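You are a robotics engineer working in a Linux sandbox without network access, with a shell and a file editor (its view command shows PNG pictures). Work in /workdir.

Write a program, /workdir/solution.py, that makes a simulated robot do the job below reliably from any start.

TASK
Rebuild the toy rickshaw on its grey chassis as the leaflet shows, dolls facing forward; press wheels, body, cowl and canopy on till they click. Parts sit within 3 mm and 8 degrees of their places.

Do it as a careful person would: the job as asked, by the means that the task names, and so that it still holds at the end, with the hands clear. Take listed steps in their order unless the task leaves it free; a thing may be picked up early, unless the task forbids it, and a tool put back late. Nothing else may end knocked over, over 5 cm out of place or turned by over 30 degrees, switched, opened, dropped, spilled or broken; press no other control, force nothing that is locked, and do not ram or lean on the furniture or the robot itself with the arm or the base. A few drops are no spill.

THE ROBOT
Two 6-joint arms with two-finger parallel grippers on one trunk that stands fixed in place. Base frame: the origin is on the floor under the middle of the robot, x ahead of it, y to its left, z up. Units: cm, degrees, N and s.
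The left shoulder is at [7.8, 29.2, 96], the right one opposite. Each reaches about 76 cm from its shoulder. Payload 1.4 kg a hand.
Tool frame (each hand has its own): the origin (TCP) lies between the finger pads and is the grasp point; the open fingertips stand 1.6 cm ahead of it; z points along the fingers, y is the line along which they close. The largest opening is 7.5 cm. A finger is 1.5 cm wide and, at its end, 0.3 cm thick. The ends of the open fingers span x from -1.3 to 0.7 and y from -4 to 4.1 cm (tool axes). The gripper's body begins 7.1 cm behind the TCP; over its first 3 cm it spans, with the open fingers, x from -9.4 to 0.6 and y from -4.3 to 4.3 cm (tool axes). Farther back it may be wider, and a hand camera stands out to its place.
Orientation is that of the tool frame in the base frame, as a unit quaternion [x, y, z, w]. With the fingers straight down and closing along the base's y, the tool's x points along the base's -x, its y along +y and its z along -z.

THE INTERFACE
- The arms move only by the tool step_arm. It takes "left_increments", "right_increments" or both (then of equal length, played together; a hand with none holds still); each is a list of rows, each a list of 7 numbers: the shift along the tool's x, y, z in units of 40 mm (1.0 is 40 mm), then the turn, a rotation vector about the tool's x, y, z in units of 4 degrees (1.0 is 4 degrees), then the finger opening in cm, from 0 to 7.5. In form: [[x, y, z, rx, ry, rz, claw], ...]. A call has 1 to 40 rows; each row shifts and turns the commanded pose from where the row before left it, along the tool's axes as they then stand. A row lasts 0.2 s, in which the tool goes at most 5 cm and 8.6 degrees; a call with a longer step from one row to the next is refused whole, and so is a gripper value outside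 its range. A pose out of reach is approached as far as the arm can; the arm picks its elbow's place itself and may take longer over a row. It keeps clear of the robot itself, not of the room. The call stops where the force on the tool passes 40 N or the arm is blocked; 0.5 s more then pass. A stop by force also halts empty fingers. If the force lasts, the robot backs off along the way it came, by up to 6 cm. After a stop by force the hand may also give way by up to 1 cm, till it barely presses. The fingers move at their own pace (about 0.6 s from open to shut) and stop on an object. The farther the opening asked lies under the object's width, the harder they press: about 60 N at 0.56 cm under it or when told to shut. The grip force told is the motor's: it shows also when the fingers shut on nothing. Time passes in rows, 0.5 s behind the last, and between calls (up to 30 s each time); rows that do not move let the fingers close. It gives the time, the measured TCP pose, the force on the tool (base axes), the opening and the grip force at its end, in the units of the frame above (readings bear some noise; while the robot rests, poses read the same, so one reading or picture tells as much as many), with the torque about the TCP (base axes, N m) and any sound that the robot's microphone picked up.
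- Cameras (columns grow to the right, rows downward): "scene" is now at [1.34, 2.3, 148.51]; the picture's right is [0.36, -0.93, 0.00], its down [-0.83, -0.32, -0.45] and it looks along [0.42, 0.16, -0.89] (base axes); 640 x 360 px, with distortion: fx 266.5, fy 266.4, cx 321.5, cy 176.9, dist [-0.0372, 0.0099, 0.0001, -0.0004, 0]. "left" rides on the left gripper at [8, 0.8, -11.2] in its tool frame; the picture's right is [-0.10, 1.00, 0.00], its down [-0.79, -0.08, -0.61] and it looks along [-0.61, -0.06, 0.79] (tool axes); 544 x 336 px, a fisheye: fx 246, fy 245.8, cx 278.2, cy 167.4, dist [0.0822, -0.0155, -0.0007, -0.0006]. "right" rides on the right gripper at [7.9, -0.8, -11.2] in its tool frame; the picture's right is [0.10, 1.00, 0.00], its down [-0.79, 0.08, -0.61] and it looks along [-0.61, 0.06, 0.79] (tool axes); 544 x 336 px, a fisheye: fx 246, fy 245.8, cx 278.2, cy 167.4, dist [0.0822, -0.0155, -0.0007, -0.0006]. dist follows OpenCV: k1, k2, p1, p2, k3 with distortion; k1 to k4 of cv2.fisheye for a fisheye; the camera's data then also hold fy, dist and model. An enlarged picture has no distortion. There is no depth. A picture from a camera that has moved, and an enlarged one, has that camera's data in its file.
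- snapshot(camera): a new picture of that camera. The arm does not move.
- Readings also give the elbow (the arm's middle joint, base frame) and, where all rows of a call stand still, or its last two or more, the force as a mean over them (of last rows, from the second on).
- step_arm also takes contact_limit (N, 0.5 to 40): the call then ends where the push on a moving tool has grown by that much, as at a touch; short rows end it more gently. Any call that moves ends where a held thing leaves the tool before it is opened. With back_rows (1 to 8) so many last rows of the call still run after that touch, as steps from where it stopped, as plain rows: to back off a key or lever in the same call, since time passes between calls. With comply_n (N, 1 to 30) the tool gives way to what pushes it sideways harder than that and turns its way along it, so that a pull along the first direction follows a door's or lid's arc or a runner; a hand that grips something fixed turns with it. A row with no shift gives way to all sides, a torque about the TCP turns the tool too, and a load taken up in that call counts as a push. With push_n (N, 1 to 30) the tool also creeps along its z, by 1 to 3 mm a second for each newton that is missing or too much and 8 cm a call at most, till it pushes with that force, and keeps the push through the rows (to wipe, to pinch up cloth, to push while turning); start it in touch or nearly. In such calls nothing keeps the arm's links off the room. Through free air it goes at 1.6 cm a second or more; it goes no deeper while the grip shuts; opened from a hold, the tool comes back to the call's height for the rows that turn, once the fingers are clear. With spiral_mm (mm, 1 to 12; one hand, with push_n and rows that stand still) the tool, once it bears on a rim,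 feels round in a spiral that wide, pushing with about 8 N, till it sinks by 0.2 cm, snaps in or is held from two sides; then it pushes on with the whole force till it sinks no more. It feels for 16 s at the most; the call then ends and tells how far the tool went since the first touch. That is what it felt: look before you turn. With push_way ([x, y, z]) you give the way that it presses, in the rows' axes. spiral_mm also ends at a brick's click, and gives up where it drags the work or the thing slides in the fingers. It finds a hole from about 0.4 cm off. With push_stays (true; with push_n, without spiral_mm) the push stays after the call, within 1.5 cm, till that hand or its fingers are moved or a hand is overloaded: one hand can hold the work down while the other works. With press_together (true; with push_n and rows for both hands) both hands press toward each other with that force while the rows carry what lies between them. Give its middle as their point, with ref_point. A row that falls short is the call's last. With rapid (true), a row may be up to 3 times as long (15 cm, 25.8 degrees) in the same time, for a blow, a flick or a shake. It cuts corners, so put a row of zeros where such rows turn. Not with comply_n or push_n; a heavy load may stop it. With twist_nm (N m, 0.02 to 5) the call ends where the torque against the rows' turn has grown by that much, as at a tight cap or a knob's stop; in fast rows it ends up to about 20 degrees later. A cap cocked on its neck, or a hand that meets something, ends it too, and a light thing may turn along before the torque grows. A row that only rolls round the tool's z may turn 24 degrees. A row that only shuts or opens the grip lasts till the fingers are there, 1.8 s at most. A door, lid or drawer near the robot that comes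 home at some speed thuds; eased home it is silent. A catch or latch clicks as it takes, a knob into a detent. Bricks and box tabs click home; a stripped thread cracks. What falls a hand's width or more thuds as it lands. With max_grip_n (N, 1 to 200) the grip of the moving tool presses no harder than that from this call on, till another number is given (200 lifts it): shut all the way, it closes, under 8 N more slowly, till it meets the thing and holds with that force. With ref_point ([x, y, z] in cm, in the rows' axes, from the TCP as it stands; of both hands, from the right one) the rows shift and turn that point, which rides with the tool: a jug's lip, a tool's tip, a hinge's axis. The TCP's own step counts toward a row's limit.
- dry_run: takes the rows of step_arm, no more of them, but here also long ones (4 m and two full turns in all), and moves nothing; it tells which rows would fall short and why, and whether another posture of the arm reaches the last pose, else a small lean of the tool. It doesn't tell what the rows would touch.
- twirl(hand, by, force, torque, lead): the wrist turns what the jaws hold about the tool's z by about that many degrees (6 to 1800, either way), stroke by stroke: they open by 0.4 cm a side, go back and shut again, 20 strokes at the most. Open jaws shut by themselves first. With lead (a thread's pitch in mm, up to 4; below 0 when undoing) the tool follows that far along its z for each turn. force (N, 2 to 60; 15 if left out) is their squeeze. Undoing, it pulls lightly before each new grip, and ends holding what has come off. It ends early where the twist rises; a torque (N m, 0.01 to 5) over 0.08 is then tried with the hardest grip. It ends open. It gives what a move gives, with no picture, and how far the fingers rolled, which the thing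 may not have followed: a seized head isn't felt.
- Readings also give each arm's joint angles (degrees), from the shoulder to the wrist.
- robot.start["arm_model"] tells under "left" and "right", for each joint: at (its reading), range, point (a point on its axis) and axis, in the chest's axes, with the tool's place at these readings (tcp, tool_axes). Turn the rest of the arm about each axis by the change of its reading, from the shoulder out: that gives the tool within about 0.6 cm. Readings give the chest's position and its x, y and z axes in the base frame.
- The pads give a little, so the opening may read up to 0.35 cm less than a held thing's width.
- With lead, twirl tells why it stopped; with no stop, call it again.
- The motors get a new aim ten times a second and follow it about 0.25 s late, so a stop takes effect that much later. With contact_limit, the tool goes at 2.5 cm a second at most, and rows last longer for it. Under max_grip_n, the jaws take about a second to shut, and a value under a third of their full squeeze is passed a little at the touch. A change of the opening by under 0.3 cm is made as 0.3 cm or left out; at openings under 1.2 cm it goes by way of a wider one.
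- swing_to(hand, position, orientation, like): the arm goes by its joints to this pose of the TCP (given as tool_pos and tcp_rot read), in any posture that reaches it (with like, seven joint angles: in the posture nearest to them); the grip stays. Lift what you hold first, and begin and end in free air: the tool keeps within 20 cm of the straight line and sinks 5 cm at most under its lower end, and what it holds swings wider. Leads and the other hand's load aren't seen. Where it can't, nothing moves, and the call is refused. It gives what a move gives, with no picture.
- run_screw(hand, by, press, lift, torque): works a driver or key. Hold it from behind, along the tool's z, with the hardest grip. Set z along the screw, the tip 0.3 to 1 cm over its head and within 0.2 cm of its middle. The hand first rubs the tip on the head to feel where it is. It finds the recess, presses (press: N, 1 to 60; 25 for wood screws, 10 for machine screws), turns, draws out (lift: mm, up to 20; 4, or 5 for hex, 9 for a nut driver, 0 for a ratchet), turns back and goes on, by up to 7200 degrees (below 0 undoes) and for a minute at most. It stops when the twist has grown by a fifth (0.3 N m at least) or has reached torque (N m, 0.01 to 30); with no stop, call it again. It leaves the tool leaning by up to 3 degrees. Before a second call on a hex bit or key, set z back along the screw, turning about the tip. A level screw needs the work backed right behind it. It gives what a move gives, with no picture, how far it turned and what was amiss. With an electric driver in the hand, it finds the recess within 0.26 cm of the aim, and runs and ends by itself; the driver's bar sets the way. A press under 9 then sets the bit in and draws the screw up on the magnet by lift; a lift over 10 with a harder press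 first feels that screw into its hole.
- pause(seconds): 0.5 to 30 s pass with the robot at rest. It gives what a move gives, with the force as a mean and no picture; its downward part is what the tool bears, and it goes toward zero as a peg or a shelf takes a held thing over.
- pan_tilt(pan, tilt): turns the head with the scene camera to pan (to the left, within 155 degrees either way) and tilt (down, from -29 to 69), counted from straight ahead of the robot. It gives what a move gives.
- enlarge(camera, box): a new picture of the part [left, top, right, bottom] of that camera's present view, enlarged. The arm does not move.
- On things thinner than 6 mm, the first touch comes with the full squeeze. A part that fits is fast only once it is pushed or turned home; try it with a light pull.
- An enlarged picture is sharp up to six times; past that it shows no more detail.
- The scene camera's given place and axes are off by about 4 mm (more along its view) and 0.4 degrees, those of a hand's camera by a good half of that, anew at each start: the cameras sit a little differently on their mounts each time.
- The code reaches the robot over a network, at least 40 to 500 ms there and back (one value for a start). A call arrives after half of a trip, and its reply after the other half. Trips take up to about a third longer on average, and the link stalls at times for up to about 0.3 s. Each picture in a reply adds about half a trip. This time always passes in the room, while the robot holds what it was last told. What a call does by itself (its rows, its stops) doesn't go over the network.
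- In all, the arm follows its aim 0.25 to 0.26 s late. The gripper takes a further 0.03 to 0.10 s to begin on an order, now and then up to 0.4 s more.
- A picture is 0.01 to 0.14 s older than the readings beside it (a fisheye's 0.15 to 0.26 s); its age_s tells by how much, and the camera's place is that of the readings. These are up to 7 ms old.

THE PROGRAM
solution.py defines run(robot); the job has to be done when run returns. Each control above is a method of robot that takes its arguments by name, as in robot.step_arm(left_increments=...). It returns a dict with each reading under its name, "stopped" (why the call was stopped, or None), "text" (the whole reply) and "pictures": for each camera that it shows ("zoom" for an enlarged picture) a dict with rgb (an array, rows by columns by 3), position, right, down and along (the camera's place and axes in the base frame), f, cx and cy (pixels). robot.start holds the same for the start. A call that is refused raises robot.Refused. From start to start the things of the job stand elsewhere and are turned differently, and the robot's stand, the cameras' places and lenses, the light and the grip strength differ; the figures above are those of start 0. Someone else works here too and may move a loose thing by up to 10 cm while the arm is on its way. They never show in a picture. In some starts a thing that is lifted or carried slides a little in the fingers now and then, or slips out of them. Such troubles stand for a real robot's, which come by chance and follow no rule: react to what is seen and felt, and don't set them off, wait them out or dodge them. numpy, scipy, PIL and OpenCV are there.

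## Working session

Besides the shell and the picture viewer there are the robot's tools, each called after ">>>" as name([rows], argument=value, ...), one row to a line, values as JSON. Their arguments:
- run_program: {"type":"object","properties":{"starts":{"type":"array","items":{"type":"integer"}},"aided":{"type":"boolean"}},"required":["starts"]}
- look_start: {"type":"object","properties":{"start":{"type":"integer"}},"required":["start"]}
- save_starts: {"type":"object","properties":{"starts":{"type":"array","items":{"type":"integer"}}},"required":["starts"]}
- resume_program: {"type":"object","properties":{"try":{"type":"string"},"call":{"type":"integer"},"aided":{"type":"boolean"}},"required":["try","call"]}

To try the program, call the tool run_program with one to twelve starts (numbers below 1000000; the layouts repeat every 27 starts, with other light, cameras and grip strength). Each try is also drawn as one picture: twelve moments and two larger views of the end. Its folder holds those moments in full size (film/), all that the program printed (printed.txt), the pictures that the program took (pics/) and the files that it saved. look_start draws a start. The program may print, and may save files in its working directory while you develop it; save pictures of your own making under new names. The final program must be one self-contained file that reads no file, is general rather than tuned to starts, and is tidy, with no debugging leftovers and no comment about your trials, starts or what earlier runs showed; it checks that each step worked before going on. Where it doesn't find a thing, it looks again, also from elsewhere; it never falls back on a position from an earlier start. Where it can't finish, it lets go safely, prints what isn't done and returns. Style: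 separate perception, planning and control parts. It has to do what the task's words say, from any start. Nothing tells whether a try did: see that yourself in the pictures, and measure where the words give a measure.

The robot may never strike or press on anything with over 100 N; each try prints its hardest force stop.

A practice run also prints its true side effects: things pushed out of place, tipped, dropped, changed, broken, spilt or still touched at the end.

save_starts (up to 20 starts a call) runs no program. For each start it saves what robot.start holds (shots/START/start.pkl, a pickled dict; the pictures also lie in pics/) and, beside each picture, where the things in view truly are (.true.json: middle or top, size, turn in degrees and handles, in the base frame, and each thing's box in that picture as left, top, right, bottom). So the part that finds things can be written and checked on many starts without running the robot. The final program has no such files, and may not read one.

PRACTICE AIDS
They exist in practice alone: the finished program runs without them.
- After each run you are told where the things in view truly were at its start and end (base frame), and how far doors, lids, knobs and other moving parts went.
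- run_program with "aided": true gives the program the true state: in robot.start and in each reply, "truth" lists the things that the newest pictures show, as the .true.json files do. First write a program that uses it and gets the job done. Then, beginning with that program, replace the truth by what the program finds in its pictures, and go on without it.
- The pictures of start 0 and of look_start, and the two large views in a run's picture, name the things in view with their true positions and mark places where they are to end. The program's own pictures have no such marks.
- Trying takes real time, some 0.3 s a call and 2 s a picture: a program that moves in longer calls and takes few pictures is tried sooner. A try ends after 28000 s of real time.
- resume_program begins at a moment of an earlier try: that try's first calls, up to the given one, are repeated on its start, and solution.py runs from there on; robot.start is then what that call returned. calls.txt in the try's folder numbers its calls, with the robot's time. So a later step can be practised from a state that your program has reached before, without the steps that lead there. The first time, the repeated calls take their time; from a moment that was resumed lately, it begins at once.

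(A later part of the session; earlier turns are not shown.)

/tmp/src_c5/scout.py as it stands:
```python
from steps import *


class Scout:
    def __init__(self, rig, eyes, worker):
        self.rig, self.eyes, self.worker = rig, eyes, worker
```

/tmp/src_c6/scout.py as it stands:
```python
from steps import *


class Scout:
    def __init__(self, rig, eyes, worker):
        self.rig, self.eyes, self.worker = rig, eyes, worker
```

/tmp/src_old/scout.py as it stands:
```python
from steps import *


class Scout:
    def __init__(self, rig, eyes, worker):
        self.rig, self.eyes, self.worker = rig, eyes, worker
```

```bash
cd /workdir; cat src/rig.py src/eyes.py
```

```text
import itertools
import numpy as np
from geo import *
from kin import *
from belief import *
from parts import *
from plan import moved, GROUND


class Trouble(Exception):
    """A step did not go as it should."""


class Thing(Frame):
    """Something with a shape that lies on the table, sits on another thing or is in a hand."""

    def __init__(self, rig, name, shape):
        super().__init__(rig.belief, None, np.eye(4), 0, 0)
        self.rig, self.name, self.shape = rig, name, shape
        self.found, self.sure, self.failures = False, True, []
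        rig.things.append(self)

    @property
    def middle(self):
        return apply(self.pose, self.shape.middle)

    @property
    def holder(self):
        """The hand that carries it, if any."""
        if isinstance(self.parent, Thing):
            return self.parent.holder
        return next((hand for hand in self.rig.hands if hand.tool is self.parent), None)

    @property
    def members(self):
        """The thing and all that sits on it."""
        return [self, *(m for thing in self.rig.things if thing.parent is self and thing.found for m in thing.members)]

    def upright_frame(self):
        """A frame at its middle with the room's axes, in its own frame."""
        return inv(self.pose) @ pose(self.middle)

    def play(self, cm, degrees):
        """The covariance of a slide by about so much, between the pads or on what it stands on."""
        if isinstance(self.parent, Wrist):
            return spread((cm, cm / 5, cm), (degrees / 4, degrees, degrees / 4), inv(self.local))
        return spread((cm, cm, cm / 4), (degrees / 4, degrees / 4, degrees), self.upright_frame())

    def free_spin(self):
        """The turn of a round thing about its axis that lines its x-z plane up with how it lies or is held."""
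        if not self.shape.round or not (self.holder or abs(self.pose[2, 2]) < 0.7):
            return np.eye(4)
        return turn("z", heading(self.local[1]) - 90 if self.holder else heading(self.pose[2]))

    def misses(self, hand, grasps):
        """What it costs that grasps like these have failed before."""
        return sum((4.0 * (who is hand) * ((angle_between(grasps, failed) < 20) & (norm((grasps - failed)[:, :3, 3]) < 1.2))
                    for who, failed in self.failures), np.zeros(len(grasps)))


class Hand:
    """One arm with its gripper and camera. Poses given to it are true poses, as far as the belief knows them."""

    def __init__(self, rig, side):
        self.rig, self.side, start = rig, side, rig.reply
        self.chain, self.lens = Chain(start, side), Picture(start["pictures"][side])
        self.tool = Wrist(rig.belief, self.chain, *self.reading())
        self.mount = inv(self.tool.read) @ self.lens.pose
        self.camera = Frame(rig.belief, self.tool, self.mount, 0.25, 0.3)
        self.aim, self.claw, self.gripped = self.tool.read, min(7.5, self.width), 0.0
        self.tool.shape = gripper(round(self.width, 2))

    def reading(self):
        reply = self.rig.reply
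        read = pose(reply[self.side + "_tool_pos"], Rotation.from_quat(reply[self.side + "_tcp_rot"]).as_matrix())
        return read, np.array(reply[self.side + "_joint angles"])[JOINTS]

    @property
    def width(self):
        return self.rig.reply[self.side + "_width"]

    @property
    def force(self):
        return np.array(self.rig.reply[self.side + "_contact_force"])

    @property
    def joints(self):
        """The true joint angles."""
        return self.tool.true_joints

    @property
    def load(self):
        return next((thing for thing in self.rig.things if thing.parent is self.tool), None)

    def load_spheres(self):
        if self.load is None:
            return None
        return np.vstack([moved(inv(self.tool.pose) @ member.pose, member.shape.skin) for member in self.load.members])

    def solve(self, goal):
        """The true joint angles of a pose, and how far the motors are from their ends there."""
        joints = self.chain.inverse(goal)
        return joints, self.chain.leeway(joints - np.degrees(self.tool.errors[:6]))

    def steps(self, poses, cm=4.0, degrees=8.0):
        """Steps that lead through poses by no more than so much each."""
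        way = [self.tool.read, *map(self.tool.as_read, poses)]
        marks = np.cumsum([0] + [max(norm((b - a)[:3, 3]) / cm, angle_between(a, b) / degrees, 1e-6)
                                 for a, b in zip(way, way[1:])])
        stops = np.interp(np.linspace(0, marks[-1], int(np.ceil(marks[-1])) + 1), marks, np.arange(len(way)))
        legs = np.minimum(stops.astype(int), len(way) - 2)
        way = [blend(way[leg], way[leg + 1], stop - leg) for leg, stop in zip(legs, stops)]
        return [pose_twist(inv(a) @ b) for a, b in zip(way, way[1:])]

    def steps_to_aim(self, aim, cm=1.0):
        """Steps that bring the commanded pose to `aim`, wherever the tool is."""
        count = int(max(norm((aim - self.aim)[:3, 3]) / cm, angle_between(aim, self.aim) / 6)) + 1
        way = [blend(self.aim, aim, s) for s in np.linspace(0, 1, count + 1)]
        return [pose_twist(inv(a) @ b) for a, b in zip(way, way[1:])]

    def move(self, *poses, cm=4.0, degrees=8.0, still=0, **options):
        return self.rig.drive({self: self.steps(poses, cm, degrees)}, still, **options)

    def miss(self, goal):
        return apart(goal, self.tool.pose)

    def creep(self, goal, within, tries=4):
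        """Moves up to a pose till the readings say that the tool is there; tells whether nothing was in the way."""
        free = self.force
        for _ in range(tries):
            if self.miss(goal) < within:
                break
            slack = inv(self.tool.read) @ self.aim
            stopped = self.move(goal, cm=1, degrees=4, still=2, contact_limit=8)
            if stopped or abs(self.force - free)[2] > 3.2 or norm(self.force - free) > 7:
                self.rig.drive({self: self.steps_to_aim(self.tool.read @ slack)})
                return False
        return self.miss(goal) < 0.3

    def grip(self, width):
        self.claw = min(width, 7.5)
        self.rig.drive({self: []}, 1)

    def rest(self):
        """Waits till the arm is still; stretched out, it swings on after a move."""
        for _ in range(5):
            before = self.tool.read
            self.rig.call("pause", seconds=0.5)
            if apart(before, self.tool.read) < 0.05:
                break

    def picture(self, point=None, radius=None):
        """A picture taken at rest: the whole view, or what lies within `radius` of a point, enlarged."""
        if self.joints[2] < 48:
            self.rest()
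        if point is None:
            return Picture(self.rig.call("snapshot", camera=self.side)["pictures"][self.side])
        local = apply(inv(self.camera.pose), point)
        half = np.clip(1.05 * self.lens.focal[0] * np.arctan(radius / norm(local)), 45, 167)
        middle = np.clip(self.lens.pixels(local), half, self.lens.size - half)
        box = [int(v) for v in (*(middle - half), *(middle + half))]
        return Picture(self.rig.call("enlarge", camera=self.side, box=box)["pictures"]["zoom"])


class Rig:
    """The robot, and what is believed about it and the things."""

    def __init__(self, robot):
        self.robot, self.reply, self.belief, self.things = robot, robot.start, Belief(), []
        self.hands = [Hand(self, side) for side in ("left", "right")]
        self.table = Frame(self.belief, None, shift(z=USUAL_TABLE_HEIGHT), (0, 0, 1.5), 0)
        self.ground = np.minimum(GROUND[..., 0] - 32, 52 - np.abs(GROUND[..., 1]))
        self.site, self.clicks, self.disturbed, self.fences = None, 0, False, [(UNSEEN, self.table.pose)]

    def other(self, hand):
        return self.hands[hand is self.hands[0]]

    @property
    def level(self):
        return self.table.pose[2, 3]

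    @property
    def scenery(self):
        free = [thing for thing in self.things if thing.found and not isinstance(thing.parent, Thing)]
        return [*(member for thing in free for member in thing.members), *(hand.tool for hand in self.hands)]

    def call(self, control, ways=(), **arguments):
        """Uses a control and takes in its readings; `ways` are the hands with the poses that they are to pass."""
        try:
            reply = getattr(self.robot, control)(**arguments)
        except self.robot.Refused as refusal:
            raise Trouble(f"{control} was refused: {refusal}")
        self.reply = {**self.reply, **reply, "stopped": reply.get("stopped") or "out of reach" in reply["text"]}
        self.clicks += any(sound in str(reply.get("heard")) for sound in ("snap", "click"))
        for hand in self.hands if "left_tool_pos" in reply else ():
            hand.tool.moved_to(*hand.reading(), () if self.reply["stopped"] else dict(ways).get(hand, ()))
            hand.tool.shape = gripper(round(hand.width, 2))
        return self.reply

    def drive(self, moves, still=0, **options):
        """Plays the steps of one hand or of both together, then some still rows. Tells why it stopped, if it did."""
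        count, stopped = max(map(len, moves.values())) + still, None
        moves = {hand: np.vstack([*steps, np.zeros((count - len(steps), 6))]) for hand, steps in moves.items()}
        for start in range(0, count, 40):
            rows, shifts = {}, {}
            for hand, steps in moves.items():
                steps = steps[start:start + 40]
                rows[hand.side + "_increments"] = [[*row, float(hand.claw)] for row in (steps / ROW_UNITS).tolist()]
                shifts[hand] = np.array(list(itertools.accumulate(map(twist_pose, steps), np.matmul)))
            ways = [(hand, hand.tool.read @ shifts[hand]) for hand in moves]
            stopped = self.call("step_arm", ways, **rows, **options)["stopped"]
            for hand in moves:
                hand.aim = hand.tool.read if stopped else hand.aim @ shifts[hand][-1]
            self._mind_loads(moves, stopped)
            if stopped:
                break
        return stopped

    def _mind_loads(self, moving, stopped):
        """Notes what has slipped out of a hand."""
        for hand in self.hands:
            thing = hand.load
            left = hand in moving and len(moving) == 1 and "left the tool" in str(stopped)
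            if thing and hand.claw == 0 and (left or hand.width < max(hand.gripped - 0.9, hand.gripped / 2)):
                thing.attach(self.table)
                thing.found = False
                raise Trouble(f"the {thing.name} slipped out of the {hand.side} hand")


USUAL_TABLE_HEIGHT = 74.0
ROW_UNITS = np.repeat([4, np.radians(4)], 3)
import numpy as np
from geo import *
from rig import *
from plan import *


class Eyes:
    """Measures things in the hands' pictures and tells the belief."""

    def __init__(self, rig):
        self.rig = rig

    def others(self, hand, thing):
        view = inv(hand.camera.pose)
        return [(other.shape, view @ other.pose) for other in self.rig.scenery if other is not thing]

    def fit(self, picture, hand, thing, extra=0, start=None):
        doubt = self.rig.belief.doubt(hand.camera, thing) + FIT_NOISE + extra
        problem = picture, thing.shape, inv(hand.camera.pose) @ thing.pose, doubt, self.others(hand, thing)
        return best_fit(*problem) if start is None else Fit(*problem, start, 0.06)

    def take_in(self, picture, hand, thing):
        """Fits a thing where it is believed to be; one that is free to shift, also a little beside that.
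        Tells whether it was seen there; None if it should be hidden."""
        fit = first = self.fit(picture, hand, thing)
        if fit.extent < 1.5:
            return None
        free = isinstance(thing, Thing) and not isinstance(thing.parent, Thing)
        leeway, least = (0.25, 4), 0.55
        for wider in ((0.25, 4), (0.9, 12)) if free else ():
            if fit.agreement < 0.85:
                second = self.fit(picture, hand, thing, self.shifts(hand, thing, *wider)[2])
                if second.extent > 0.7 * first.extent and second.agreement > fit.agreement + 0.1 + 0.7 / second.extent:
                    fit, leeway, least = second, wider, 0.68
        if fit.agreement < least or fit.extent < 1.5:
            return False
        if free and (fit is not first or fit.surprise > 3.5):
            fit = self.allow_for(fit, hand, thing, leeway)
        self.rig.belief.absorb(hand.camera, thing, fit)
        return True

    @staticmethod
    def shifts(hand, thing, cm, degrees):
        """The covariances of a slide of the thing and of a sway of the hand, and what both do to the view."""
        slide, sway = thing.play(cm, degrees), spread(cm / 3, degrees / 6) * (thing.holder is not hand)
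        lever = adjoint(inv(thing.pose) @ hand.tool.pose)
        return slide, sway, slide + lever @ sway @ lever.T

    def allow_for(self, fit, hand, thing, leeway):
        """Loosens the belief just enough to explain a fit, and fits anew from there."""
        slide, sway, both = self.shifts(hand, thing, *leeway)
        doubt = self.rig.belief.doubt(hand.camera, thing) + FIT_NOISE
        share = next((s for s in 0.5 ** np.arange(7, 0, -1) if fit.twist @ np.linalg.solve(doubt + s * both, fit.twist) < 8), 1)
        thing.loosen(share * slide)
        hand.tool.loosen(share * sway)
        return self.fit(fit.picture, hand, thing, start=fit.pose)

    def measure(self, hand, things, point=None, radius=None):
        """Takes an enlarged picture about the first thing, or a point, and tells which things were seen in it."""
        point = things[0].middle if point is None else point
        picture = hand.picture(point, radius or things[0].shape.reach + 1.5)
        return [self.take_in(picture, hand, thing) for thing in things]

    def know_fingers(self, hand):
        """Finds how the camera sits on the hand."""
        return self.measure(hand, [hand.tool], apply(hand.tool.pose, (0, 0, -0.5)), 6.5)[0]
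```

```bash
cd /workdir; cat src/parts.py src/belief.py
```

```text
import functools
from shapes import *


def peg(x, y, low, top, colour):
    return lathe([(0.29, low), (0.29, top - 0.15), (0.18, top)], colour, (x, y, 0), sides=12)


def stub(x, inner, outer):
    return lathe([(0.25, inner), (0.25, outer - 0.12), (0.16, outer)], "steel", (x, 0, 0.7), "y", 12, 0.3)


def bevelled(x, y, z, colour, bevel=0.15):
    """A key that narrows at its top."""
    return Solid([*box(x, y, (z[0], z[1] - bevel), colour).points,
                  *box((x[0] + bevel, x[1] - bevel), y - bevel, z, colour).points], colour)


def arch(x, z, inner, outer, y, colour):
    angles = np.radians(np.linspace(25, 155, 7))
    return [slab([(x + r * np.cos(a), z + r * np.sin(a)) for a in pair for r in (inner, outer)], y, colour)
            for pair in zip(angles, angles[1:])]


def dome(radius, low, colour, at, axis="z", rings=7, sides=20, trust=1.0):
    """The part of a ball that lies more than `low` beyond its middle."""
    angles = np.linspace(np.arcsin(low / radius), 1.53, rings)
    return lathe(zip(radius * np.cos(angles), radius * np.sin(angles)), colour, at, axis, sides, trust)


HEAD = (0, 0, 3.235)


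def doll(colour):
    return Shape([lathe([(0.86, 0), (0.89, 0.3), (0.89, 1.8), (0.67, 2.3), (0.3, 2.55)], colour, sides=24),
                  dome(0.825, -0.8, "skin", HEAD, rings=12), dome(0.85, 0.41, "hair", HEAD, rings=5),
                  dome(0.845, -0.16, "hair", HEAD, "x").moved(turn("z", 180)),
                  *mirrored(dome(0.107, -0.09, "hair", (0.72, 0.28, 3.3), "x", 4, 6, 0.5))], across(1.2, 1.78, 0), round_=True)


def across(height, width, cost):
    """Pinches from all sides of something round."""
    return [((0, 0, height), (np.cos(a), np.sin(a), 0), width, cost) for a in np.radians(range(0, 180, 30))]


CHASSIS = Shape([
    box((0, 12.9), 2.5, (0, 1.2), "grey", 0.03), box((12.9, 15.5), 0.365, (0.02, 1.2), "black"),
    box((-0.28, 0), 2.38, (0.28, 0.81), "black"), bevelled((8.5, 9.27), 0.84, (1.2, 1.93), "grey"),
    *mirrored(stub(2.82, 2.5, 3.3), stub(14.73, 0.365, 1.19), peg(3.52, 1.3, 1.2, 2, "grey"), peg(12.01, 1.3, 1.2, 2, "grey"))],
    [((x, 0, 0.6), "y", 5.0, abs(x - 7.5) / 4) for x in (1.0, 4.8, 6.0, 7.2, 8.6, 10.2, 11.6)])
WHEEL = Shape([lathe([(1.55, 0), (1.7, 0.22), (1.7, 0.87), (1.55, 1.02)], "black", sides=32),
               lathe([(1.1, 0.9), (1.1, 1.025)], "hub", sides=24, trust=0.5),
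               lathe([(0.3, -0.005), (0.3, 0.1)], "hole", sides=12, trust=0.7)],
              across(0.55, 3.4, 0), alike=0, round_=True)
BODY = Shape([
    box(3.5, 2.5, (0, 0.9), "black"), box((-3.5, -3.14), 2.5, (0.9, 3.2), "black"),
    box((3.15, 3.5), 2.5, (0.9, 2.4), "black"), box((-3.76, -3.5), 2.76, (2.45, 2.7), "black"),
    box((-0.09, 0.21), 0.8, (0.9, 1.5), "black"), box((-3.53, -3.5), 1.02, (1.04, 1.79), "yellow"),
    *mirrored(slab([(-3.5, 0.9), (-3.5, 3.2), (0.81, 3.2), (1.41, 2.0), (1.41, 0.9)], (2.14, 2.5), "black"),
              slab([(1.41, 0.9), (1.41, 1.37), (3.15, 2.4), (3.5, 2.4), (3.5, 0.9)], (2.14, 2.5), "black"),
              box((-3.5, 0.6), (2.5, 2.76), (2.45, 2.7), "black"), *arch(-0.7, -0.485, 2.02, 2.24, (2.5, 3.71), "black"),
              box((-3.56, -3.5), (1.4, 2.25), (1.15, 2.0), "red"))],
    [((-0.3, 0, 2.57), "y", 5.52, 0), ((2.7, 0, 0.9), "y", 5.0, 2), ((3.325, 0, 1.8), "x", 0.35, 3),
     ((-3.2, 1.9, 1.6), "z", 3.2, 4), ((-3.2, -1.9, 1.6), "z", 3.2, 4)])
COWL = Shape([
    box((-1.5, 0.9), 2.5, (0, 2.68), "black"), lathe([(0.29, 2.66), (0.29, 2.685)], "hole", (-0.9, 0, 0), sides=12),
    *mirrored(lathe([(0.425, 0.9), (0.34, 1.03), (0.13, 1.09)], "lamp", (0, 2.01, 1.975), "x", 12)),
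    slab([(0.9, 1.48), (0.9, 1.77), (2.53, 1.87), (3.72, 1.57), (4.19, 1.18)], 1.59, "orange")],
    [((-0.2, 0, 1.6), "y", 5.0, 0), ((-0.3, 0, 2.3), "x", 2.4, 2), *(((-0.3, y, 1.34), "z", 2.68, 2) for y in (-1.7, 0, 1.7))])
SEAT = Shape([box(1.2, 1.49, (0, 1.99), "brown", 0.08), box((-1.49, -1.11), 1.49, (0.92, 3.2), "brown", 0.12),
              peg(0, 0, 1.99, 2.79, "brown")],
             [((-0.1, 0, 1.4), "y", 2.98, 0), ((-0.15, 0, 1.5), "x", 2.69, 1), ((-1.3, 0, 2.7), "x", 0.38, 3)])
BENCH = Shape([box((-1.83, 1.06), 2.05, (0, 1.3), "red", 0.16), box((-1.83, -1.12), 2.05, (1.27, 4.03), "red", 0.22),
               peg(0, 0, 1.3, 2.09, "red")],
              [((-1.475, 0, 3.2), "y", 4.1, 0), ((-0.4, 0, 0.65), "y", 4.1, 0.5), ((-1.475, 0, 3.2), "x", 0.71, 0.5),
               ((0, 1.3, 0.65), "z", 1.3, 2), ((0, -1.3, 0.65), "z", 1.3, 2)])
HANDLEBAR = Shape([lathe([(0.15, -0.9), (0.245, -0.77), (0.245, 0)], "steel", sides=12, trust=0.5),
                   lathe([(0.495, 0), (0.495, 1.21)], "lead"), lathe([(0.317, -1.8), (0.317, 1.8)], "lead", (0, 0, 1.51), "y", 12)],
                  [*(((x, 0, 1.5), "y", 3.4, 0.5 + 5 * abs(x)) for x in (-0.15, 0, 0.15)), ((0, 0, 1.5), "x", 0.62, 1.5),
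                   ((0, 0, 0.65), "x", 0.98, 0), ((0, 0, 0.55), "y", 0.98, 1.5), ((0, 0, 0.45), "z", 2.7, 3),
                   *(((0, y, 1.5), "z", 0.62, abs(y)) for y in (-1.5, -1.15, 1.15, 1.5))], alike=2)
DRIVER, PASSENGER = doll("green"), doll("pink")
QUARTER = np.radians(np.linspace(0, 90, 6))


def roof_rib(x, low, top):
    return [(x, side * y, z) for side in (-1, 1)
            for y, z in [(2.85, low), *zip(1.98 + 0.87 * np.cos(QUARTER), top - 0.69 + 0.69 * np.sin(QUARTER))]]


def screen_frame(low, top, y):
    return slab([(6.6 - 0.107 * z - back, z) for z in (low, top) for back in (0, 0.54)], y, "orange")


CANOPY = Shape([
    Solid([*(p for a in QUARTER for p in roof_rib(-5.13 - 1.47 * np.cos(a), 4, 4.54 + 1.07 * np.sin(a))),
           *roof_rib(-2.55, 4, 5.61)], "orange"),
    Solid([*roof_rib(-2.55, 4.8, 5.61), *roof_rib(4.9, 4.8, 5.61), *roof_rib(6.17, 4.69, 5.42)], "orange"),
    box((-6.6, -6.35), 2.6, (0, 4), "orange"), box((-6.62, -6.6), 1.4, (2.17, 3.57), "lead"),
    screen_frame(0, 0.67, 2.13), screen_frame(4.52, 5, 2.13), bevelled((-2.65, -0.85), 0.4, (5.61, 6.4), "orange"),
    *mirrored(box((-6.6, -2.55), (2.6, 2.85), (0, 4), "orange"), screen_frame(0, 5, (2.13, 2.5)))],
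    [((-1.0, 0, 4.85), "y", 5.65, 0.5), ((-3.2, 0, 4.0), "y", 5.65, 0), ((2.5, 0, 4.85), "y", 5.65, 2),
     ((-4.3, 1.7, 2.8), "z", 5.61, 3), ((-4.3, -1.7, 2.8), "z", 5.61, 3)])
SUITCASE = Shape([box(1.9, 1.3, (0, 1.59), "blue", 0.1), box((1.24, 1.58), 1.315, (0.06, 1.62), "strap"),
                  box((-1.58, -1.24), 1.315, (0.06, 1.62), "strap")],
                 [((0, 0, 0.85), "y", 2.6, 0), ((0, 0, 0.85), "x", 3.8, 0.3), ((0, 0, 0.795), "z", 1.59, 1)], alike=2)
BLOCK = Shape([box(0.9, 0.9, (0, 1.2), "wood")], alike=4)
PAGE = shift(z=0.2) @ turn("y", 30)
LEAFLET = Shape([slab([(0, 0), (19.3, 0), (15.1, 26.5), (0, 0.2)], 21, "paper")], spacing=1.0, lines=drawn(
    -1, *(apply(PAGE, [(0, -20, z), (0, 20, z)]) for z in (-0.16, 0.72, 9.56, 18.32, 27.12)),
    *(apply(PAGE, [(0, y, 1), (0, y, 27)]) for y in (-20.24, -10.16, 0, 10.16, 20.24))),
    prints=[(colour, apply(PAGE, [(0, y, z) for y, z in spots])) for colour, spots in (
        ("blue", [(5.1, 5.4), (-3.9, 7.9), (-13.3, 4.5), (1.1, 8.6)]),
        ("orange", [(15.6, 6.4), (-5.8, 6.8), (-1.9, 6), (-7.6, 3), (-11.3, 4.5), (-16, 4.5), (-19, 4.6), (14.7, 13.7)]),
        ("black", [(16.3, 14.3), (-13.5, 23.3), (-2.5, 3.6), (8.7, 20.2), (3.8, 23.4), (-8.8, 21.8)]))])
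TRAY_FLOOR = 0.4
TRAY = Shape([box(15.4, 10.9, (0, TRAY_FLOOR), "floor", trust=0), *mirrored(box(15.5, (10.6, 11), (0, 1.5), "table")),
              box((15.1, 15.5), 11, (0, 1.5), "table"), box((-15.5, -15.1), 11, (0, 1.5), "table")], alike=2, spacing=1.0,
             lines=drawn(1, *([(-14, y, 1.5), (14, y, 1.5)] for y in (-10.8, 10.8)), *([(x, -9.5, 1.5), (x, 9.5, 1.5)] for x in (-15.3, 15.3))))

BASE_PLATE = Shape([box((-20, 18), 38, (78, 86.5), "black", trust=0)])
UNSEEN = Shape([box((20, 120), 100, (0, 12), "black", trust=0), box((52, 120), 100, (0, 30), "black", trust=0),
                *mirrored(box((0, 120), (58, 100), (0, 80), "black", trust=0))])
WALL = Shape([box((0, 60), 150, (0, 80), "black", trust=0)])
MAST = Shape([box((-12, 0), 4, (86, 150), "black", trust=0)])

FINGER_SECTIONS = [  # z; then x and the inner and outer y of the front edge; then those of the back edge
    (1.52, 0.5, 0, 0.05, -0.25, 0.05, 0.1), (1.3, 0.65, 0, 0.25, -0.54, 0, 0.27), (0, 0.68, 0, 0.44, -1.7, 0, 0.49),
    (-1.5, 0.66, 0, 0.73, -3.06, 0.08, 0.76), (-3, 0.67, 0.16, 1.34, -4.39, 0.17, 1.41),
    (-4.5, 0.66, 0.21, 1.97, -6.18, 0.32, 1.66), (-6.2, 0.66, 0.43, 2.58, -9.14, 0.3, 1.5)]


@functools.lru_cache(maxsize=64)
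def gripper(width):
    """The hand at an opening, in the tool frame."""
    rings = [[(xf, width / 2 + a, z), (xf, width / 2 + b, z), (xb, width / 2 + c, z), (xb, width / 2 + d, z)]
             for z, xf, a, b, xb, c, d in FINGER_SECTIONS]
    pieces = [Solid(a + b, "finger", trust=float(a[0][2] > -2)) for a, b in zip(rings, rings[1:])]
    return Shape([*mirrored(*pieces), box((-9.4, 0.7), 5.5, (-10, -6.2), "finger", trust=0)], spacing=0.3)
import numpy as np
from geo import *
from vision import *


class Belief:
    """One Gaussian over the errors of the arms, the cameras and the things: an extended Kalman filter."""

    def __init__(self):
        self.nodes, self.covariance = [], np.zeros((0, 0))

    def enrol(self, node, covariance):
        start, size = len(self.covariance), len(covariance)
        self.covariance = np.pad(self.covariance, (0, size))
        self.covariance[start:, start:] = covariance
        self.nodes.append(node)
        return slice(start, start + size)

    def slope(self, a, b):
        """How the pose of `b` as seen from `a` (None: the room) changes with the errors, in the axes of `b`."""
        return b.slope() if a is None else b.slope() - adjoint(inv(b.pose) @ a.pose) @ a.slope()

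    def doubt(self, a, b):
        slope = self.slope(a, b)
        return slope @ self.covariance @ slope.T

    def _correct(self, a, b, at, target, noise, information):
        """Moves frame `at` on `b` toward `target` in `a`, as far as the covariances and `noise` let it."""
        total = np.zeros(len(self.covariance))
        for _ in range(3):
            slope = adjoint(inv(at)) @ self.slope(a, b)
            shared = self.covariance @ slope.T
            prior = slope @ shared + noise
            miss = pose_twist(inv(b.pose @ at) @ (target if a is None else a.pose @ target))
            step = shared @ np.linalg.solve(prior, miss + slope @ total) - total
            for node in self.nodes:
                node.nudge(step[node.span])
            total += step
        weight = np.linalg.inv(prior) if information is None else np.linalg.solve(np.eye(6) + information @ prior,
                                                                                  information)
        self.covariance -= shared @ weight @ shared.T
        self.covariance = (self.covariance + self.covariance.T) / 2

    def tell(self, a, b, expected, cm, degrees, at=np.eye(4)):
        """Takes in that frame `at` on `b` lies at `expected` in `a`, within these spreads."""
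        self._correct(a, b, at, expected, spread(cm, degrees), None)

    def surprise(self, a, b, expected, cm, degrees, at=np.eye(4)):
        """By how many standard deviations such a tale differs from the belief."""
        lever, miss = adjoint(inv(at)), pose_twist(inv(b.pose @ at) @ a.pose @ expected)
        return np.sqrt(miss @ np.linalg.solve(lever @ self.doubt(a, b) @ lever.T + spread(cm, degrees), miss))

    def absorb(self, camera, thing, fit):
        sight = inv(fit.pose)[:3, 3]
        depth = np.r_[unit(sight), 0, 0, 0] * 0.02 * max(norm(sight) - 24, 0)
        self._correct(camera, thing, np.eye(4), fit.pose, FIT_NOISE + np.outer(depth, depth), fit.information)


FIT_NOISE = spread(0.012, 0.2)


class Frame:
    """A pose that is fixed to a parent (None: the room) and known only within some spread."""

    def __init__(self, belief, parent, local, cm, degrees):
        self.belief, self.parent, self.local = belief, parent, local
        self.span = belief.enrol(self, spread(cm, degrees))

    @property
    def pose(self):
        return self.local if self.parent is None else self.parent.pose @ self.local

    def slope(self):
        slope = np.zeros((6, len(self.belief.covariance)))
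        if self.parent is not None:
            slope = adjoint(inv(self.local)) @ self.parent.slope()
        slope[:, self.span] += np.eye(6)
        return slope

    def nudge(self, step):
        self.local = self.local @ twist_pose(step)

    def _restate(self, slope):
        change = np.eye(len(self.belief.covariance))
        change[self.span] = slope
        self.belief.covariance = change @ self.belief.covariance @ change.T

    def attach(self, parent):
        """From now on it moves with `parent`."""
        self._restate(self.belief.slope(parent, self))
        self.parent, self.local = parent, self.pose if parent is None else inv(parent.pose) @ self.pose

    def reframe(self, t):
        """It has turned out to lie at `t` of where it was thought."""
        self._restate(adjoint(inv(t)) @ np.eye(len(self.belief.covariance))[self.span])
        self.local = self.local @ t

    def loosen(self, covariance):
        """It may have moved by so much."""
        self.belief.covariance[self.span, self.span] += covariance

    def place(self, parent, local, covariance):
        """Forgets what was known and starts from a new guess."""
        self.belief.covariance[self.span] = self.belief.covariance[:, self.span] = 0
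        self.parent, self.local = parent, local
        self.loosen(covariance)


class Wrist:
    """The true pose of a tool. It differs from the read one by each joint's offset, its give under the arm's weight
    and its play, by the first joint's backlash, and by a wobble. Play and wobble are forgotten as the arm moves on."""

    OFFSET, GIVE, PLAY = [1.5, 1.5, 1.5, 2, 2, 3], [0, 0.1, 0.1, 0.4, 0.4, 0.4], [0.05, 0.03, 0.03, 0.06, 0.1, 0.1]
    VARIANCE = np.r_[np.radians([*OFFSET, *GIVE, *PLAY]) ** 2, np.diag(spread(0.2, 0.5))]
    BACKLASH = 0.12

    def __init__(self, belief, chain, read, joints):
        self.belief, self.chain, self.read, self.joints = belief, chain, read, joints
        self.errors, self.lag = np.zeros(24), 0.0
        self.span = belief.enrol(self, np.diag(self.VARIANCE))
        self.nudge(0)

    def _true_joints(self, joints, errors, lag):
        give = errors[6:12] * self.chain.weight_torques(joints)
        return joints + np.degrees(errors[:6] + give + errors[12:18]) + lag * np.eye(6)[0]

    def _error(self, joints, errors, lag):
        return inv(self.chain.pose(joints)) @ self.chain.pose(self._true_joints(joints, errors, lag)) @ twist_pose(errors[18:])

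    def nudge(self, step):
        self.errors = self.errors + step
        self.true_joints = self._true_joints(self.joints, self.errors, self.lag)
        self.pose = self.read @ self._error(self.joints, self.errors, self.lag)

    def slope(self):
        tool, points, axes = self.chain.forward(self.true_joints)
        turns = np.hstack([np.cross(axes, tool[:3, 3] - points) @ tool[:3, :3], axes @ tool[:3, :3]]).T
        slope = np.zeros((6, len(self.belief.covariance)))
        slope[:, self.span] = np.hstack([turns, turns * self.chain.weight_torques(self.joints), turns, np.eye(6)])
        return slope

    def _kept(self, read, joints):
        """The shares of the errors that are left after a move to these readings."""
        way = np.linalg.norm(read[:3, 3] - self.read[:3, 3]) / 30 + angle_between(read, self.read) / 60
        play = np.exp(-np.abs(joints - self.joints) / 0.25 - min(0.3, 10 * way))
        return np.r_[np.ones(12), play, np.full(6, np.exp(-(way / 0.7) ** 2 - 0.03 * way - 0.0003))]

    def as_read(self, goal):
        """What the motors will read when the tool truly stands at `goal`."""
        now, then = self.chain.inverse(np.array([self.pose, goal]))
        lag = np.clip(self.lag - 4 * (then - now)[0], -self.BACKLASH, self.BACKLASH)
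        left = self.errors * self._kept(goal @ inv(self.pose) @ self.read, self.joints + then - now)
        return goal @ inv(self._error(2 * then - self._true_joints(then, left, lag), left, lag))

    def moved_to(self, read, joints, passed=()):
        """Takes in new readings, and the poses that the motors have passed on the way to them."""
        swings = self.chain.inverse(np.array([self.read, *passed, read]))[:, 0]
        behind = swings - swings[-1]
        last = np.r_[behind[0], behind[np.abs(behind) > 3 * self.BACKLASH]][-1]
        kept, covariance = self._kept(read, joints), self.belief.covariance
        self.read, self.joints, self.lag = read, joints, np.clip(self.lag + last, -self.BACKLASH, self.BACKLASH)
        covariance[self.span] *= kept[:, None]
        covariance[:, self.span] *= kept
        covariance[self.span, self.span] += np.diag((1 - kept ** 2) * self.VARIANCE)
        self.nudge(self.errors * (kept - 1))

    def loosen(self, covariance):
        """A load may have bent the arm by so much more than its motors tell."""
        wobble = slice(self.span.stop - 6, self.span.stop)
        self.belief.covariance[wobble, wobble] += covariance
```

```bash
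cd /workdir; cat src/scout.py; cat solution.py
```

```text
import functools
import numpy as np
from scipy.ndimage import gaussian_filter
from geo import *
from spot import *
from steps import *


class Finder:
    """Goes through one overview of a hand: checks the known things in it and seeks the lost ones."""

    def __init__(self, eyes, hand, point):
        self.rig, self.eyes, self.hand = eyes.rig, eyes, hand
        self.view = Overview(hand.picture(point, 0.62 * norm(point - hand.camera.pose[:3, 3])), *self.expected())

    def expected(self, but=()):
        """The table, and the things whose places are well known, as the camera should see them."""
        seen = inv(self.hand.camera.pose)
        return seen @ self.rig.table.pose, [(thing.shape, seen @ thing.pose) for thing in self.rig.scenery if thing not in but
                                            and self.vagueness(thing) < 0.6 + thing.shape.reach / 20]

    def vagueness(self, thing):
        return np.sqrt(np.linalg.eigvalsh(self.rig.belief.doubt(self.hand.camera, thing)[:3, :3])[-1])

    def go_through(self):
        loose = sorted((thing for thing in self.rig.things if not thing.holder and thing.shape.lines is None),
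                       key=lambda thing: -thing.shape.reach)
        traced = self.trace(LEAFLET, np.arange(-40, 41, 4), 0.32), self.trace(TRAY, np.arange(0, 180, 5), 0.32)
        for thing in loose:
            if thing.found and thing.parent is self.rig.table:
                self.check(thing)
        for index, thing in enumerate(loose):
            if not thing.found and all(other.found for other in loose[:index] if other.shape is thing.shape):
                self.seek(thing)
        if not traced[1]:
            self.trace(TRAY, np.arange(0, 180, 5), 0.32)
        self.view.update(*self.expected())

    def trace(self, shape, headings, least):
        """Finds the leaflet or the trays; tells whether one was seen."""
        rig, camera, left = self.rig, self.hand.camera, [thing for thing in self.rig.things if thing.shape is shape]
        self.view.update(*self.expected(left))
        taken, traces = [], self.view.traces(shape, headings)
        for (merit, t), (next_best, _) in zip(traces, traces[1:]):
            if merit + 0.6 * (merit - next_best) < least or not left or any(norm((t - other)[:3, 3]) < 22 for other in taken):
                continue
            taken.append(t)
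            thing = min(left, key=lambda thing: norm((thing.pose - camera.pose @ t)[:3, 3]) if thing.found else 22)
            left.remove(thing)
            t = shape.nearest_alike(t, inv(camera.pose) @ thing.pose)
            noise = np.sqrt(0.5 / merit) * np.array([(0.3, 0.3, 0.5), (1.5, 1.5, 1)])
            if thing.found and rig.belief.surprise(camera, thing, t, *noise) < 5:
                rig.belief.tell(camera, thing, t, *noise)
            elif not thing.found or merit > 1.2 * least:
                self.enter(thing, t, spread(*noise))
                settle(rig, thing)
        return bool(taken)

    def enter(self, thing, t, covariance):
        thing.place(self.hand.camera, t, covariance)
        thing.attach(self.rig.table)
        thing.found = True

    def is_near(self, thing, points):
        """Which points on the table may be where a thing was last seen."""
        return norm((points - apply(thing.local, thing.shape.middle))[:, :2]) < 1.5 + 3 * self.vagueness(thing)

    def twins(self, thing):
        return [other for other in self.rig.things if other.shape is thing.shape and other is not thing and other.found
                and not other.holder]

    def check(self, thing):
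        """Measures a thing that is in sight. If it is not clearly where it should be, it is recognised anew."""
        camera, belief = self.hand.camera, self.rig.belief
        self.view.update(*self.expected(thing.members))
        if not self.in_sight(thing.shape, inv(camera.pose) @ thing.pose, 0.8):
            return
        picture = self.vagueness(thing) < 0.6 and self.hand.picture(thing.middle, thing.shape.reach + 2)
        clear = thing.sure and picture and self.eyes.fit(picture, self.hand, thing).agreement > 0.85
        fit = not clear and (picture or not self.twins(thing)) and self.recognise(thing, functools.partial(self.is_near, thing))
        if fit:
            fit.pose = thing.shape.nearest_alike(fit.pose, inv(camera.pose) @ thing.pose)
            if belief.surprise(camera, thing, fit.pose, 0.4, (4, 4, 90 if thing.shape.round else 4)) < 4:
                thing.sure |= fit.sure
            elif fit.sure or not thing.sure or fit.merit > 0.72 and self.eyes.fit(fit.picture, self.hand, thing).agreement < fit.agreement - 0.1:
                return self.take_in(thing, fit)
            else:
                fit = None
        if picture:
            doubted = not (thing.sure or fit) and self.eyes.fit(picture, self.hand, thing).agreement < 0.75
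            thing.found = not doubted and self.eyes.take_in(picture, self.hand, thing) is not False
        elif fit:
            thing.loosen(spread(0, (0, 0, 90 * thing.shape.round)))
            belief.absorb(camera, thing, fit)

    def seek(self, thing):
        def likely(points):
            taken = [self.is_near(twin, points) for twin in self.twins(thing)]
            return (distances_out(self.rig, points).min(0) < 70) & (points[:, 0] > 15) & ~np.any(taken, 0)

        self.view.update(*self.expected())
        fit = self.recognise(thing, likely)
        if fit:
            self.take_in(thing, fit)

    def take_in(self, thing, fit):
        self.enter(thing, fit.pose, spread(2, 20))
        self.rig.belief.absorb(self.hand.camera, thing, fit)
        thing.sure = fit.sure
        settle(self.rig, thing)

    def in_sight(self, shape, t, share):
        points, lens = apply(t, shape.skin[:, :3]), self.hand.lens
        return np.mean(self.view.shows(points) & lens.inside(lens.pixels(points))) > share

    def recognise(self, thing, likely):
        """Enlarges the places that look most like a thing with all that sits on it; gives the fit that proves it there."""
        shape = functools.reduce(lambda whole, part: whole.joined(part.shape, inv(thing.pose) @ part.pose), thing.members[1:], thing.shape)
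        view, camera, fits = self.view, self.hand.camera, []
        places = [view.guesses(shape, ray) for ray in view.spots(shape, likely, 8)]
        places = [guesses for guesses in places if guesses[0][0] > 0.27 and self.in_sight(shape, guesses[0][1], 0.6)]
        for guesses in sorted(places, key=lambda guesses: -guesses[0][0])[:3]:
            picture = self.hand.picture(apply(camera.pose @ guesses[0][1], shape.middle), shape.reach + 2)
            fits.append(view.proof(picture, shape, guesses, self.rig.belief.doubt(camera, self.rig.table)))
            if fits[-1] and fits[-1].merit > 0.78:
                break
        return max(filter(None, fits), key=lambda fit: fit.merit, default=None)


def settle(rig, thing):
    """Takes in that a thing lies flat on the table or in a tray, if it looks so."""
    trays = [tray for tray in rig.things if tray.shape is TRAY and tray.found]
    beyond = min((np.max(np.abs(apply(inv(tray.pose) @ thing.pose, thing.shape.corners)[:, :2]) - TRAY.high[:2], 1) for tray in trays),
                 key=np.min, default=np.ones(1))
    if thing.shape.lines is not None or beyond.min() > 0 and len(trays) == 2:
        height, cm, degrees = 0, 0.03, 0.5
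    elif beyond.max() < 0:
        height, cm, degrees = TRAY_FLOOR, 0.03, 0.5
    else:
        height, cm, degrees = TRAY_FLOOR / 2 + 0.4 * (beyond.min() < 0), 0.35, 3
    foot, steadiness = max(((thing.free_spin() @ inv(rest), steadiness) for rest, steadiness in thing.shape.rests),
                           key=lambda entry: (thing.local @ entry[0])[2, 2])
    now, degrees = thing.local @ foot, max(degrees, 4 * (5 < steadiness < 10))
    flat = shift(*now[:2, 3], height) @ turn("z", heading(now[:3, 0]))
    if thing.shape.lines is not None or rig.belief.surprise(rig.table, thing, flat, (30, 30, 0.15 + cm), (1 + degrees, 1 + degrees, 90), foot) < 3.5:
        rig.belief.tell(rig.table, thing, flat, (30, 30, cm), (degrees, degrees, 90), foot)


class Scout:
    """Chooses where the hands look, till everything is found."""

    def __init__(self, rig, eyes, worker):
        self.rig, self.eyes, self.worker = rig, eyes, worker
        for name, shape in (("leaflet", LEAFLET), ("tray", TRAY), ("tray", TRAY), ("block", BLOCK)):
            Thing(rig, name, shape)
        self.looks = []

    @property
    def lost(self):
        return [thing for thing in self.rig.things if not thing.found and thing.shape is not BLOCK]

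    def survey(self):
        """Finds the things and the table's extent. Both hands look at the middle, so that they agree on it."""
        rig = self.rig
        self.search()
        found = [thing for thing in rig.things if thing.found and thing.shape is not LEAFLET]
        if not found:
            raise Trouble("nothing is found on the table")
        brinks = []
        for hand in rig.hands:
            points = np.vstack([apply(thing.local, thing.shape.corners) for thing in found])
            finder = self.look(hand, np.r_[(points.min(0) + points.max(0))[:2] / 2 - (4, 0), rig.level], lambda sights: 12 * (1 + sights[:, 2]))
            brinks.append(finder and Overview(hand.picture(), *finder.expected()).brink(points))
        rig.ground, rig.fences = bounds(rig, points, [brink for brink in brinks if brink is not None])
        self.search()

    def search(self, thorough=False):
        """Looks where lost things are likeliest, from ever other sides; if thorough, at the whole table."""
        rig, unseen = self.rig, np.ones(GROUND.shape[:2])
        for tray in rig.things:
            if tray.shape is TRAY and any(thing.parent and norm(thing.middle - tray.middle) < 17 for thing in self.lost):
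                tray.found = False
        sought = set(self.lost)
        for count in range(10):
            wanted = [thing for thing in self.lost if thing.shape.pinches or count < 5]
            if not wanted and not (thorough and np.mean(unseen[rig.ground > 0]) > 0.25 and count < 5):
                self.confirm()
                wanted = [thing for thing in self.lost if thing.shape.pinches]
                if not wanted:
                    break
            ground = np.dstack([GROUND, np.full(unseen.shape, rig.level + 1)])
            screens = self.screens()
            odds = unseen * lying_odds(rig, wanted, ground, screens)
            point = ground[np.unravel_index(gaussian_filter(odds, 7, mode="constant").argmax(), odds.shape)]
            nearby = odds * np.exp(-(norm(ground - point) / 12) ** 2) * np.random.default_rng(0).uniform(size=odds.shape)
            spots = ground.reshape(-1, 3)[np.argsort(-nearby, None)[:24]]
            for hand in self.hands_for(point):
                finder = self.look(hand, point, lambda sights: 12 * (1 + sights[:, 2]) + 8 * hidden(spots, sights, screens))
                if finder:
                    unseen[finder.view.shows(apply(inv(hand.camera.pose), ground), 25)] *= 0.05
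                    break
            unseen[norm(ground - point) < 10] *= 0.7
            sought.update(self.lost)
        for thing in sought:
            if thing.found:
                settle(rig, thing)
            for part in thing.members[1:] if not thing.found else ():
                part.found = False

    def confirm(self):
        """Looks from near and from the side at the things that might lie otherwise than they seemed to."""
        for thing in [thing for thing in self.rig.things if thing.shape.pinches] * 2:
            if thing.found and not thing.sure:
                points, screens = apply(thing.pose, thing.shape.skin[::8, :3]), self.screens(thing)
                lengthwise = thing.pose[:3, np.argmax(thing.shape.high - thing.shape.low)]
                any(self.look(hand, thing.middle, lambda sights: 12 * (sights[:, 2] + 0.6) ** 2 + 2 * (sights @ lengthwise) ** 2
                              + 10 * hidden(points, sights, screens), thing.shape.reach + np.array([20, 25, 31]))
                    for hand in self.hands_for(thing.middle))
        for thing in self.rig.things:
            thing.sure = True

    def screens(self, but=None):
        return [(thing.shape, thing.pose) for thing in self.rig.scenery if isinstance(thing, Thing) and not thing.holder and thing is not but]

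    def hands_for(self, point):
        return sorted(self.rig.hands, key=lambda hand: norm((point - hand.chain.base)[:2]) + 25 * bool(hand.load))

    def look(self, hand, point, wish, distances=(44, 38, 50, 30)):
        """Looks at a point from a new side and goes through what is seen; gives None if the hand can't get there."""
        self.get_ready(hand, point)
        if not self.worker.view(hand, point, lambda sights: wish(sights) + self.staleness(point, sights), distances):
            return None
        self.looks.append((point, unit(point - hand.camera.pose[:3, 3])))
        finder = Finder(self.eyes, hand, point)
        finder.go_through()
        return finder

    def get_ready(self, hand, point):
        """Clears the room over a point for a hand, and shuts its fingers so that they hide less."""
        column = np.array([(*point[:2], point[2] + height, 12) for height in (10, 25, 40)])
        for each in self.rig.hands:
            self.worker.rise(each)
        if gap_between(Room(hand).mate, column) < 4:
            self.worker.make_way(self.rig.other(hand), column)
        hand.claw = 0

    def staleness(self, point, sights):
        """What it costs to look at a point as it has been looked at lately."""
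        return sum(3 * np.exp(-(norm(point - earlier) / 10) ** 2 - (angle_to(sights, sight) / 22) ** 2) for earlier, sight in self.looks[-8:])

    def face(self, doll):
        """Finds which way a doll faces: from its sides, and best from its front."""
        merits, spins, hand, screens = 0, turn("z", np.arange(0, 360, 4)), self.hands_for(doll.middle)[0], self.screens(doll)
        self.get_ready(hand, doll.middle)
        for count in range(3):
            head = apply(doll.pose, HEAD)
            if not self.worker.view(hand, head, lambda sights: 12 * (sights[:, 2] + 0.45) ** 2 + 12 * hidden(head[None], sights, screens)
                                    + 3 * count * (sights @ doll.pose[:3, 0]) + self.staleness(head, sights)):
                continue
            self.looks.append((head, unit(head - hand.camera.pose[:3, 3])))
            picture = hand.picture(doll.middle, 4)
            doll.loosen(spread(0, (0, 0, 15)))
            if not self.eyes.take_in(picture, hand, doll):
                doll.found = False
                raise Trouble(f"the {doll.name} is not where it was")
            merits += facing(picture, doll.shape, inv(hand.camera.pose) @ doll.pose @ spins, self.eyes.others(hand, doll))
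            doll.reframe(spins[merits.argmax()])
            merits = np.roll(merits, -merits.argmax())
            doll.loosen(spread(0, (0, 0, 5)))
            self.eyes.take_in(picture, hand, doll)
            if count and self.looks[-1][1] @ doll.pose[:3, 0] < -0.4:
                break
import sys; sys.path.insert(0,'/workdir/exp')
import harness
from harness import *
def rel():
    T={NAMES.get(t['name']):t for t in NOW['robot'].truth or []}; c=T['chassis']; M=inv(true_pose(c,CHASSIS))
    return ' '.join(f"{n[0]} {apply(M,np.array(T[n]['centre'])).round(1)} y{wrap(T[n]['yaw']-c['yaw'],180):.0f} t{T[n]['tilt']:.0f}" for n in('handlebar','canopy') if n in T)+f" d{wrap(T['driver']['yaw']-c['yaw'],360):.0f} ch {c['centre']} {c['yaw']:.0f} {c['tilt']}"
def edge_in(self,thing,seat):
    hand=thing.holder; mate=self.rig.other(hand); rig=self.rig
    off=lambda:tw(inv(seat.pose)@thing.pose)
    look=lambda:self.look_at_seat([hand,mate],thing,seat)
    def tell(*a): say('X',N(),*a,'seen',off().round(2),rel())
    for _ in range(2):
        hand.creep(seat.above(.75,(-.05,-.25))@inv(thing.local),.06); look()
    tell('hover'); held=inv(thing.local)
    thing.attach(seat.carrier); hand.grip(hand.width+.7)
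    thing.loosen(spread(.2,(4,3,1))); look(); look(); tell('dropped',hand.width)
    at=lambda y:seat.pose@shift(-5.5,y,.2)@held
    hand.move(at(-.25),cm=.7,still=2); thing.loosen(spread(.05,1)); look(); tell('back')
    for y in(.4,.5,.6):
        hand.move(at(y),cm=.1,still=1); thing.loosen(spread(.15,(3,2,1))); self.jostled(seat,.03); look(); tell(y,(inv(seat.pose)@hand.tool.pose@inv(held))[1,3].round(2))
        if abs(off()[3])<1.2 and off()[2]<.25: break
    hand.move(at(0),cm=.2,still=1); hand.move(shift(z=4)@hand.tool.pose,cm=1.5,still=2); hand.grip(3)
    look(); tell('clear')
    tip=seat.pose@shift(-2,0,5.61+.12)@pose((0,0,0),held[:3,:3])@shift(-.25,0,-1.52)
    hand.creep(shift(z=.4)@tip,.15); free=hand.force; clicks=rig.clicks; slack=inv(hand.tool.read)@hand.aim
    for i in range(25):
        want=shift(z=(hand.tool.pose-tip)[2,3])@tip
        rig.drive({hand:hand.steps_to_aim(shift(z=-.2)@hand.aim@twist_pose(.6*pose_twist(inv(hand.tool.pose)@want)))}); f=(hand.force-free)@seat.pose[:3,:3]
        say('X',N(),'push',tw(inv(tip)@hand.tool.pose)[3:].round(1),((hand.tool.pose-tip)[:3,3]@seat.pose[:3,:3]).round(2),f.round(1),rig.clicks-clicks)
        if rig.clicks>clicks or f[2]>32: break
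    rig.drive({hand:hand.steps_to_aim(hand.tool.read@slack,.5)}); hand.move(shift(z=3)@tip,cm=.7,still=2); self.jostled(seat,.3); thing.loosen(spread(.1,1)); look(); tell('done')
    raise Enough()
def run(robot):
    Worker.edge_in=edge_in
    harness.main(robot,state='/workdir/runs/037_start3/state_742.pkl',upto=775,cap=1100)
```

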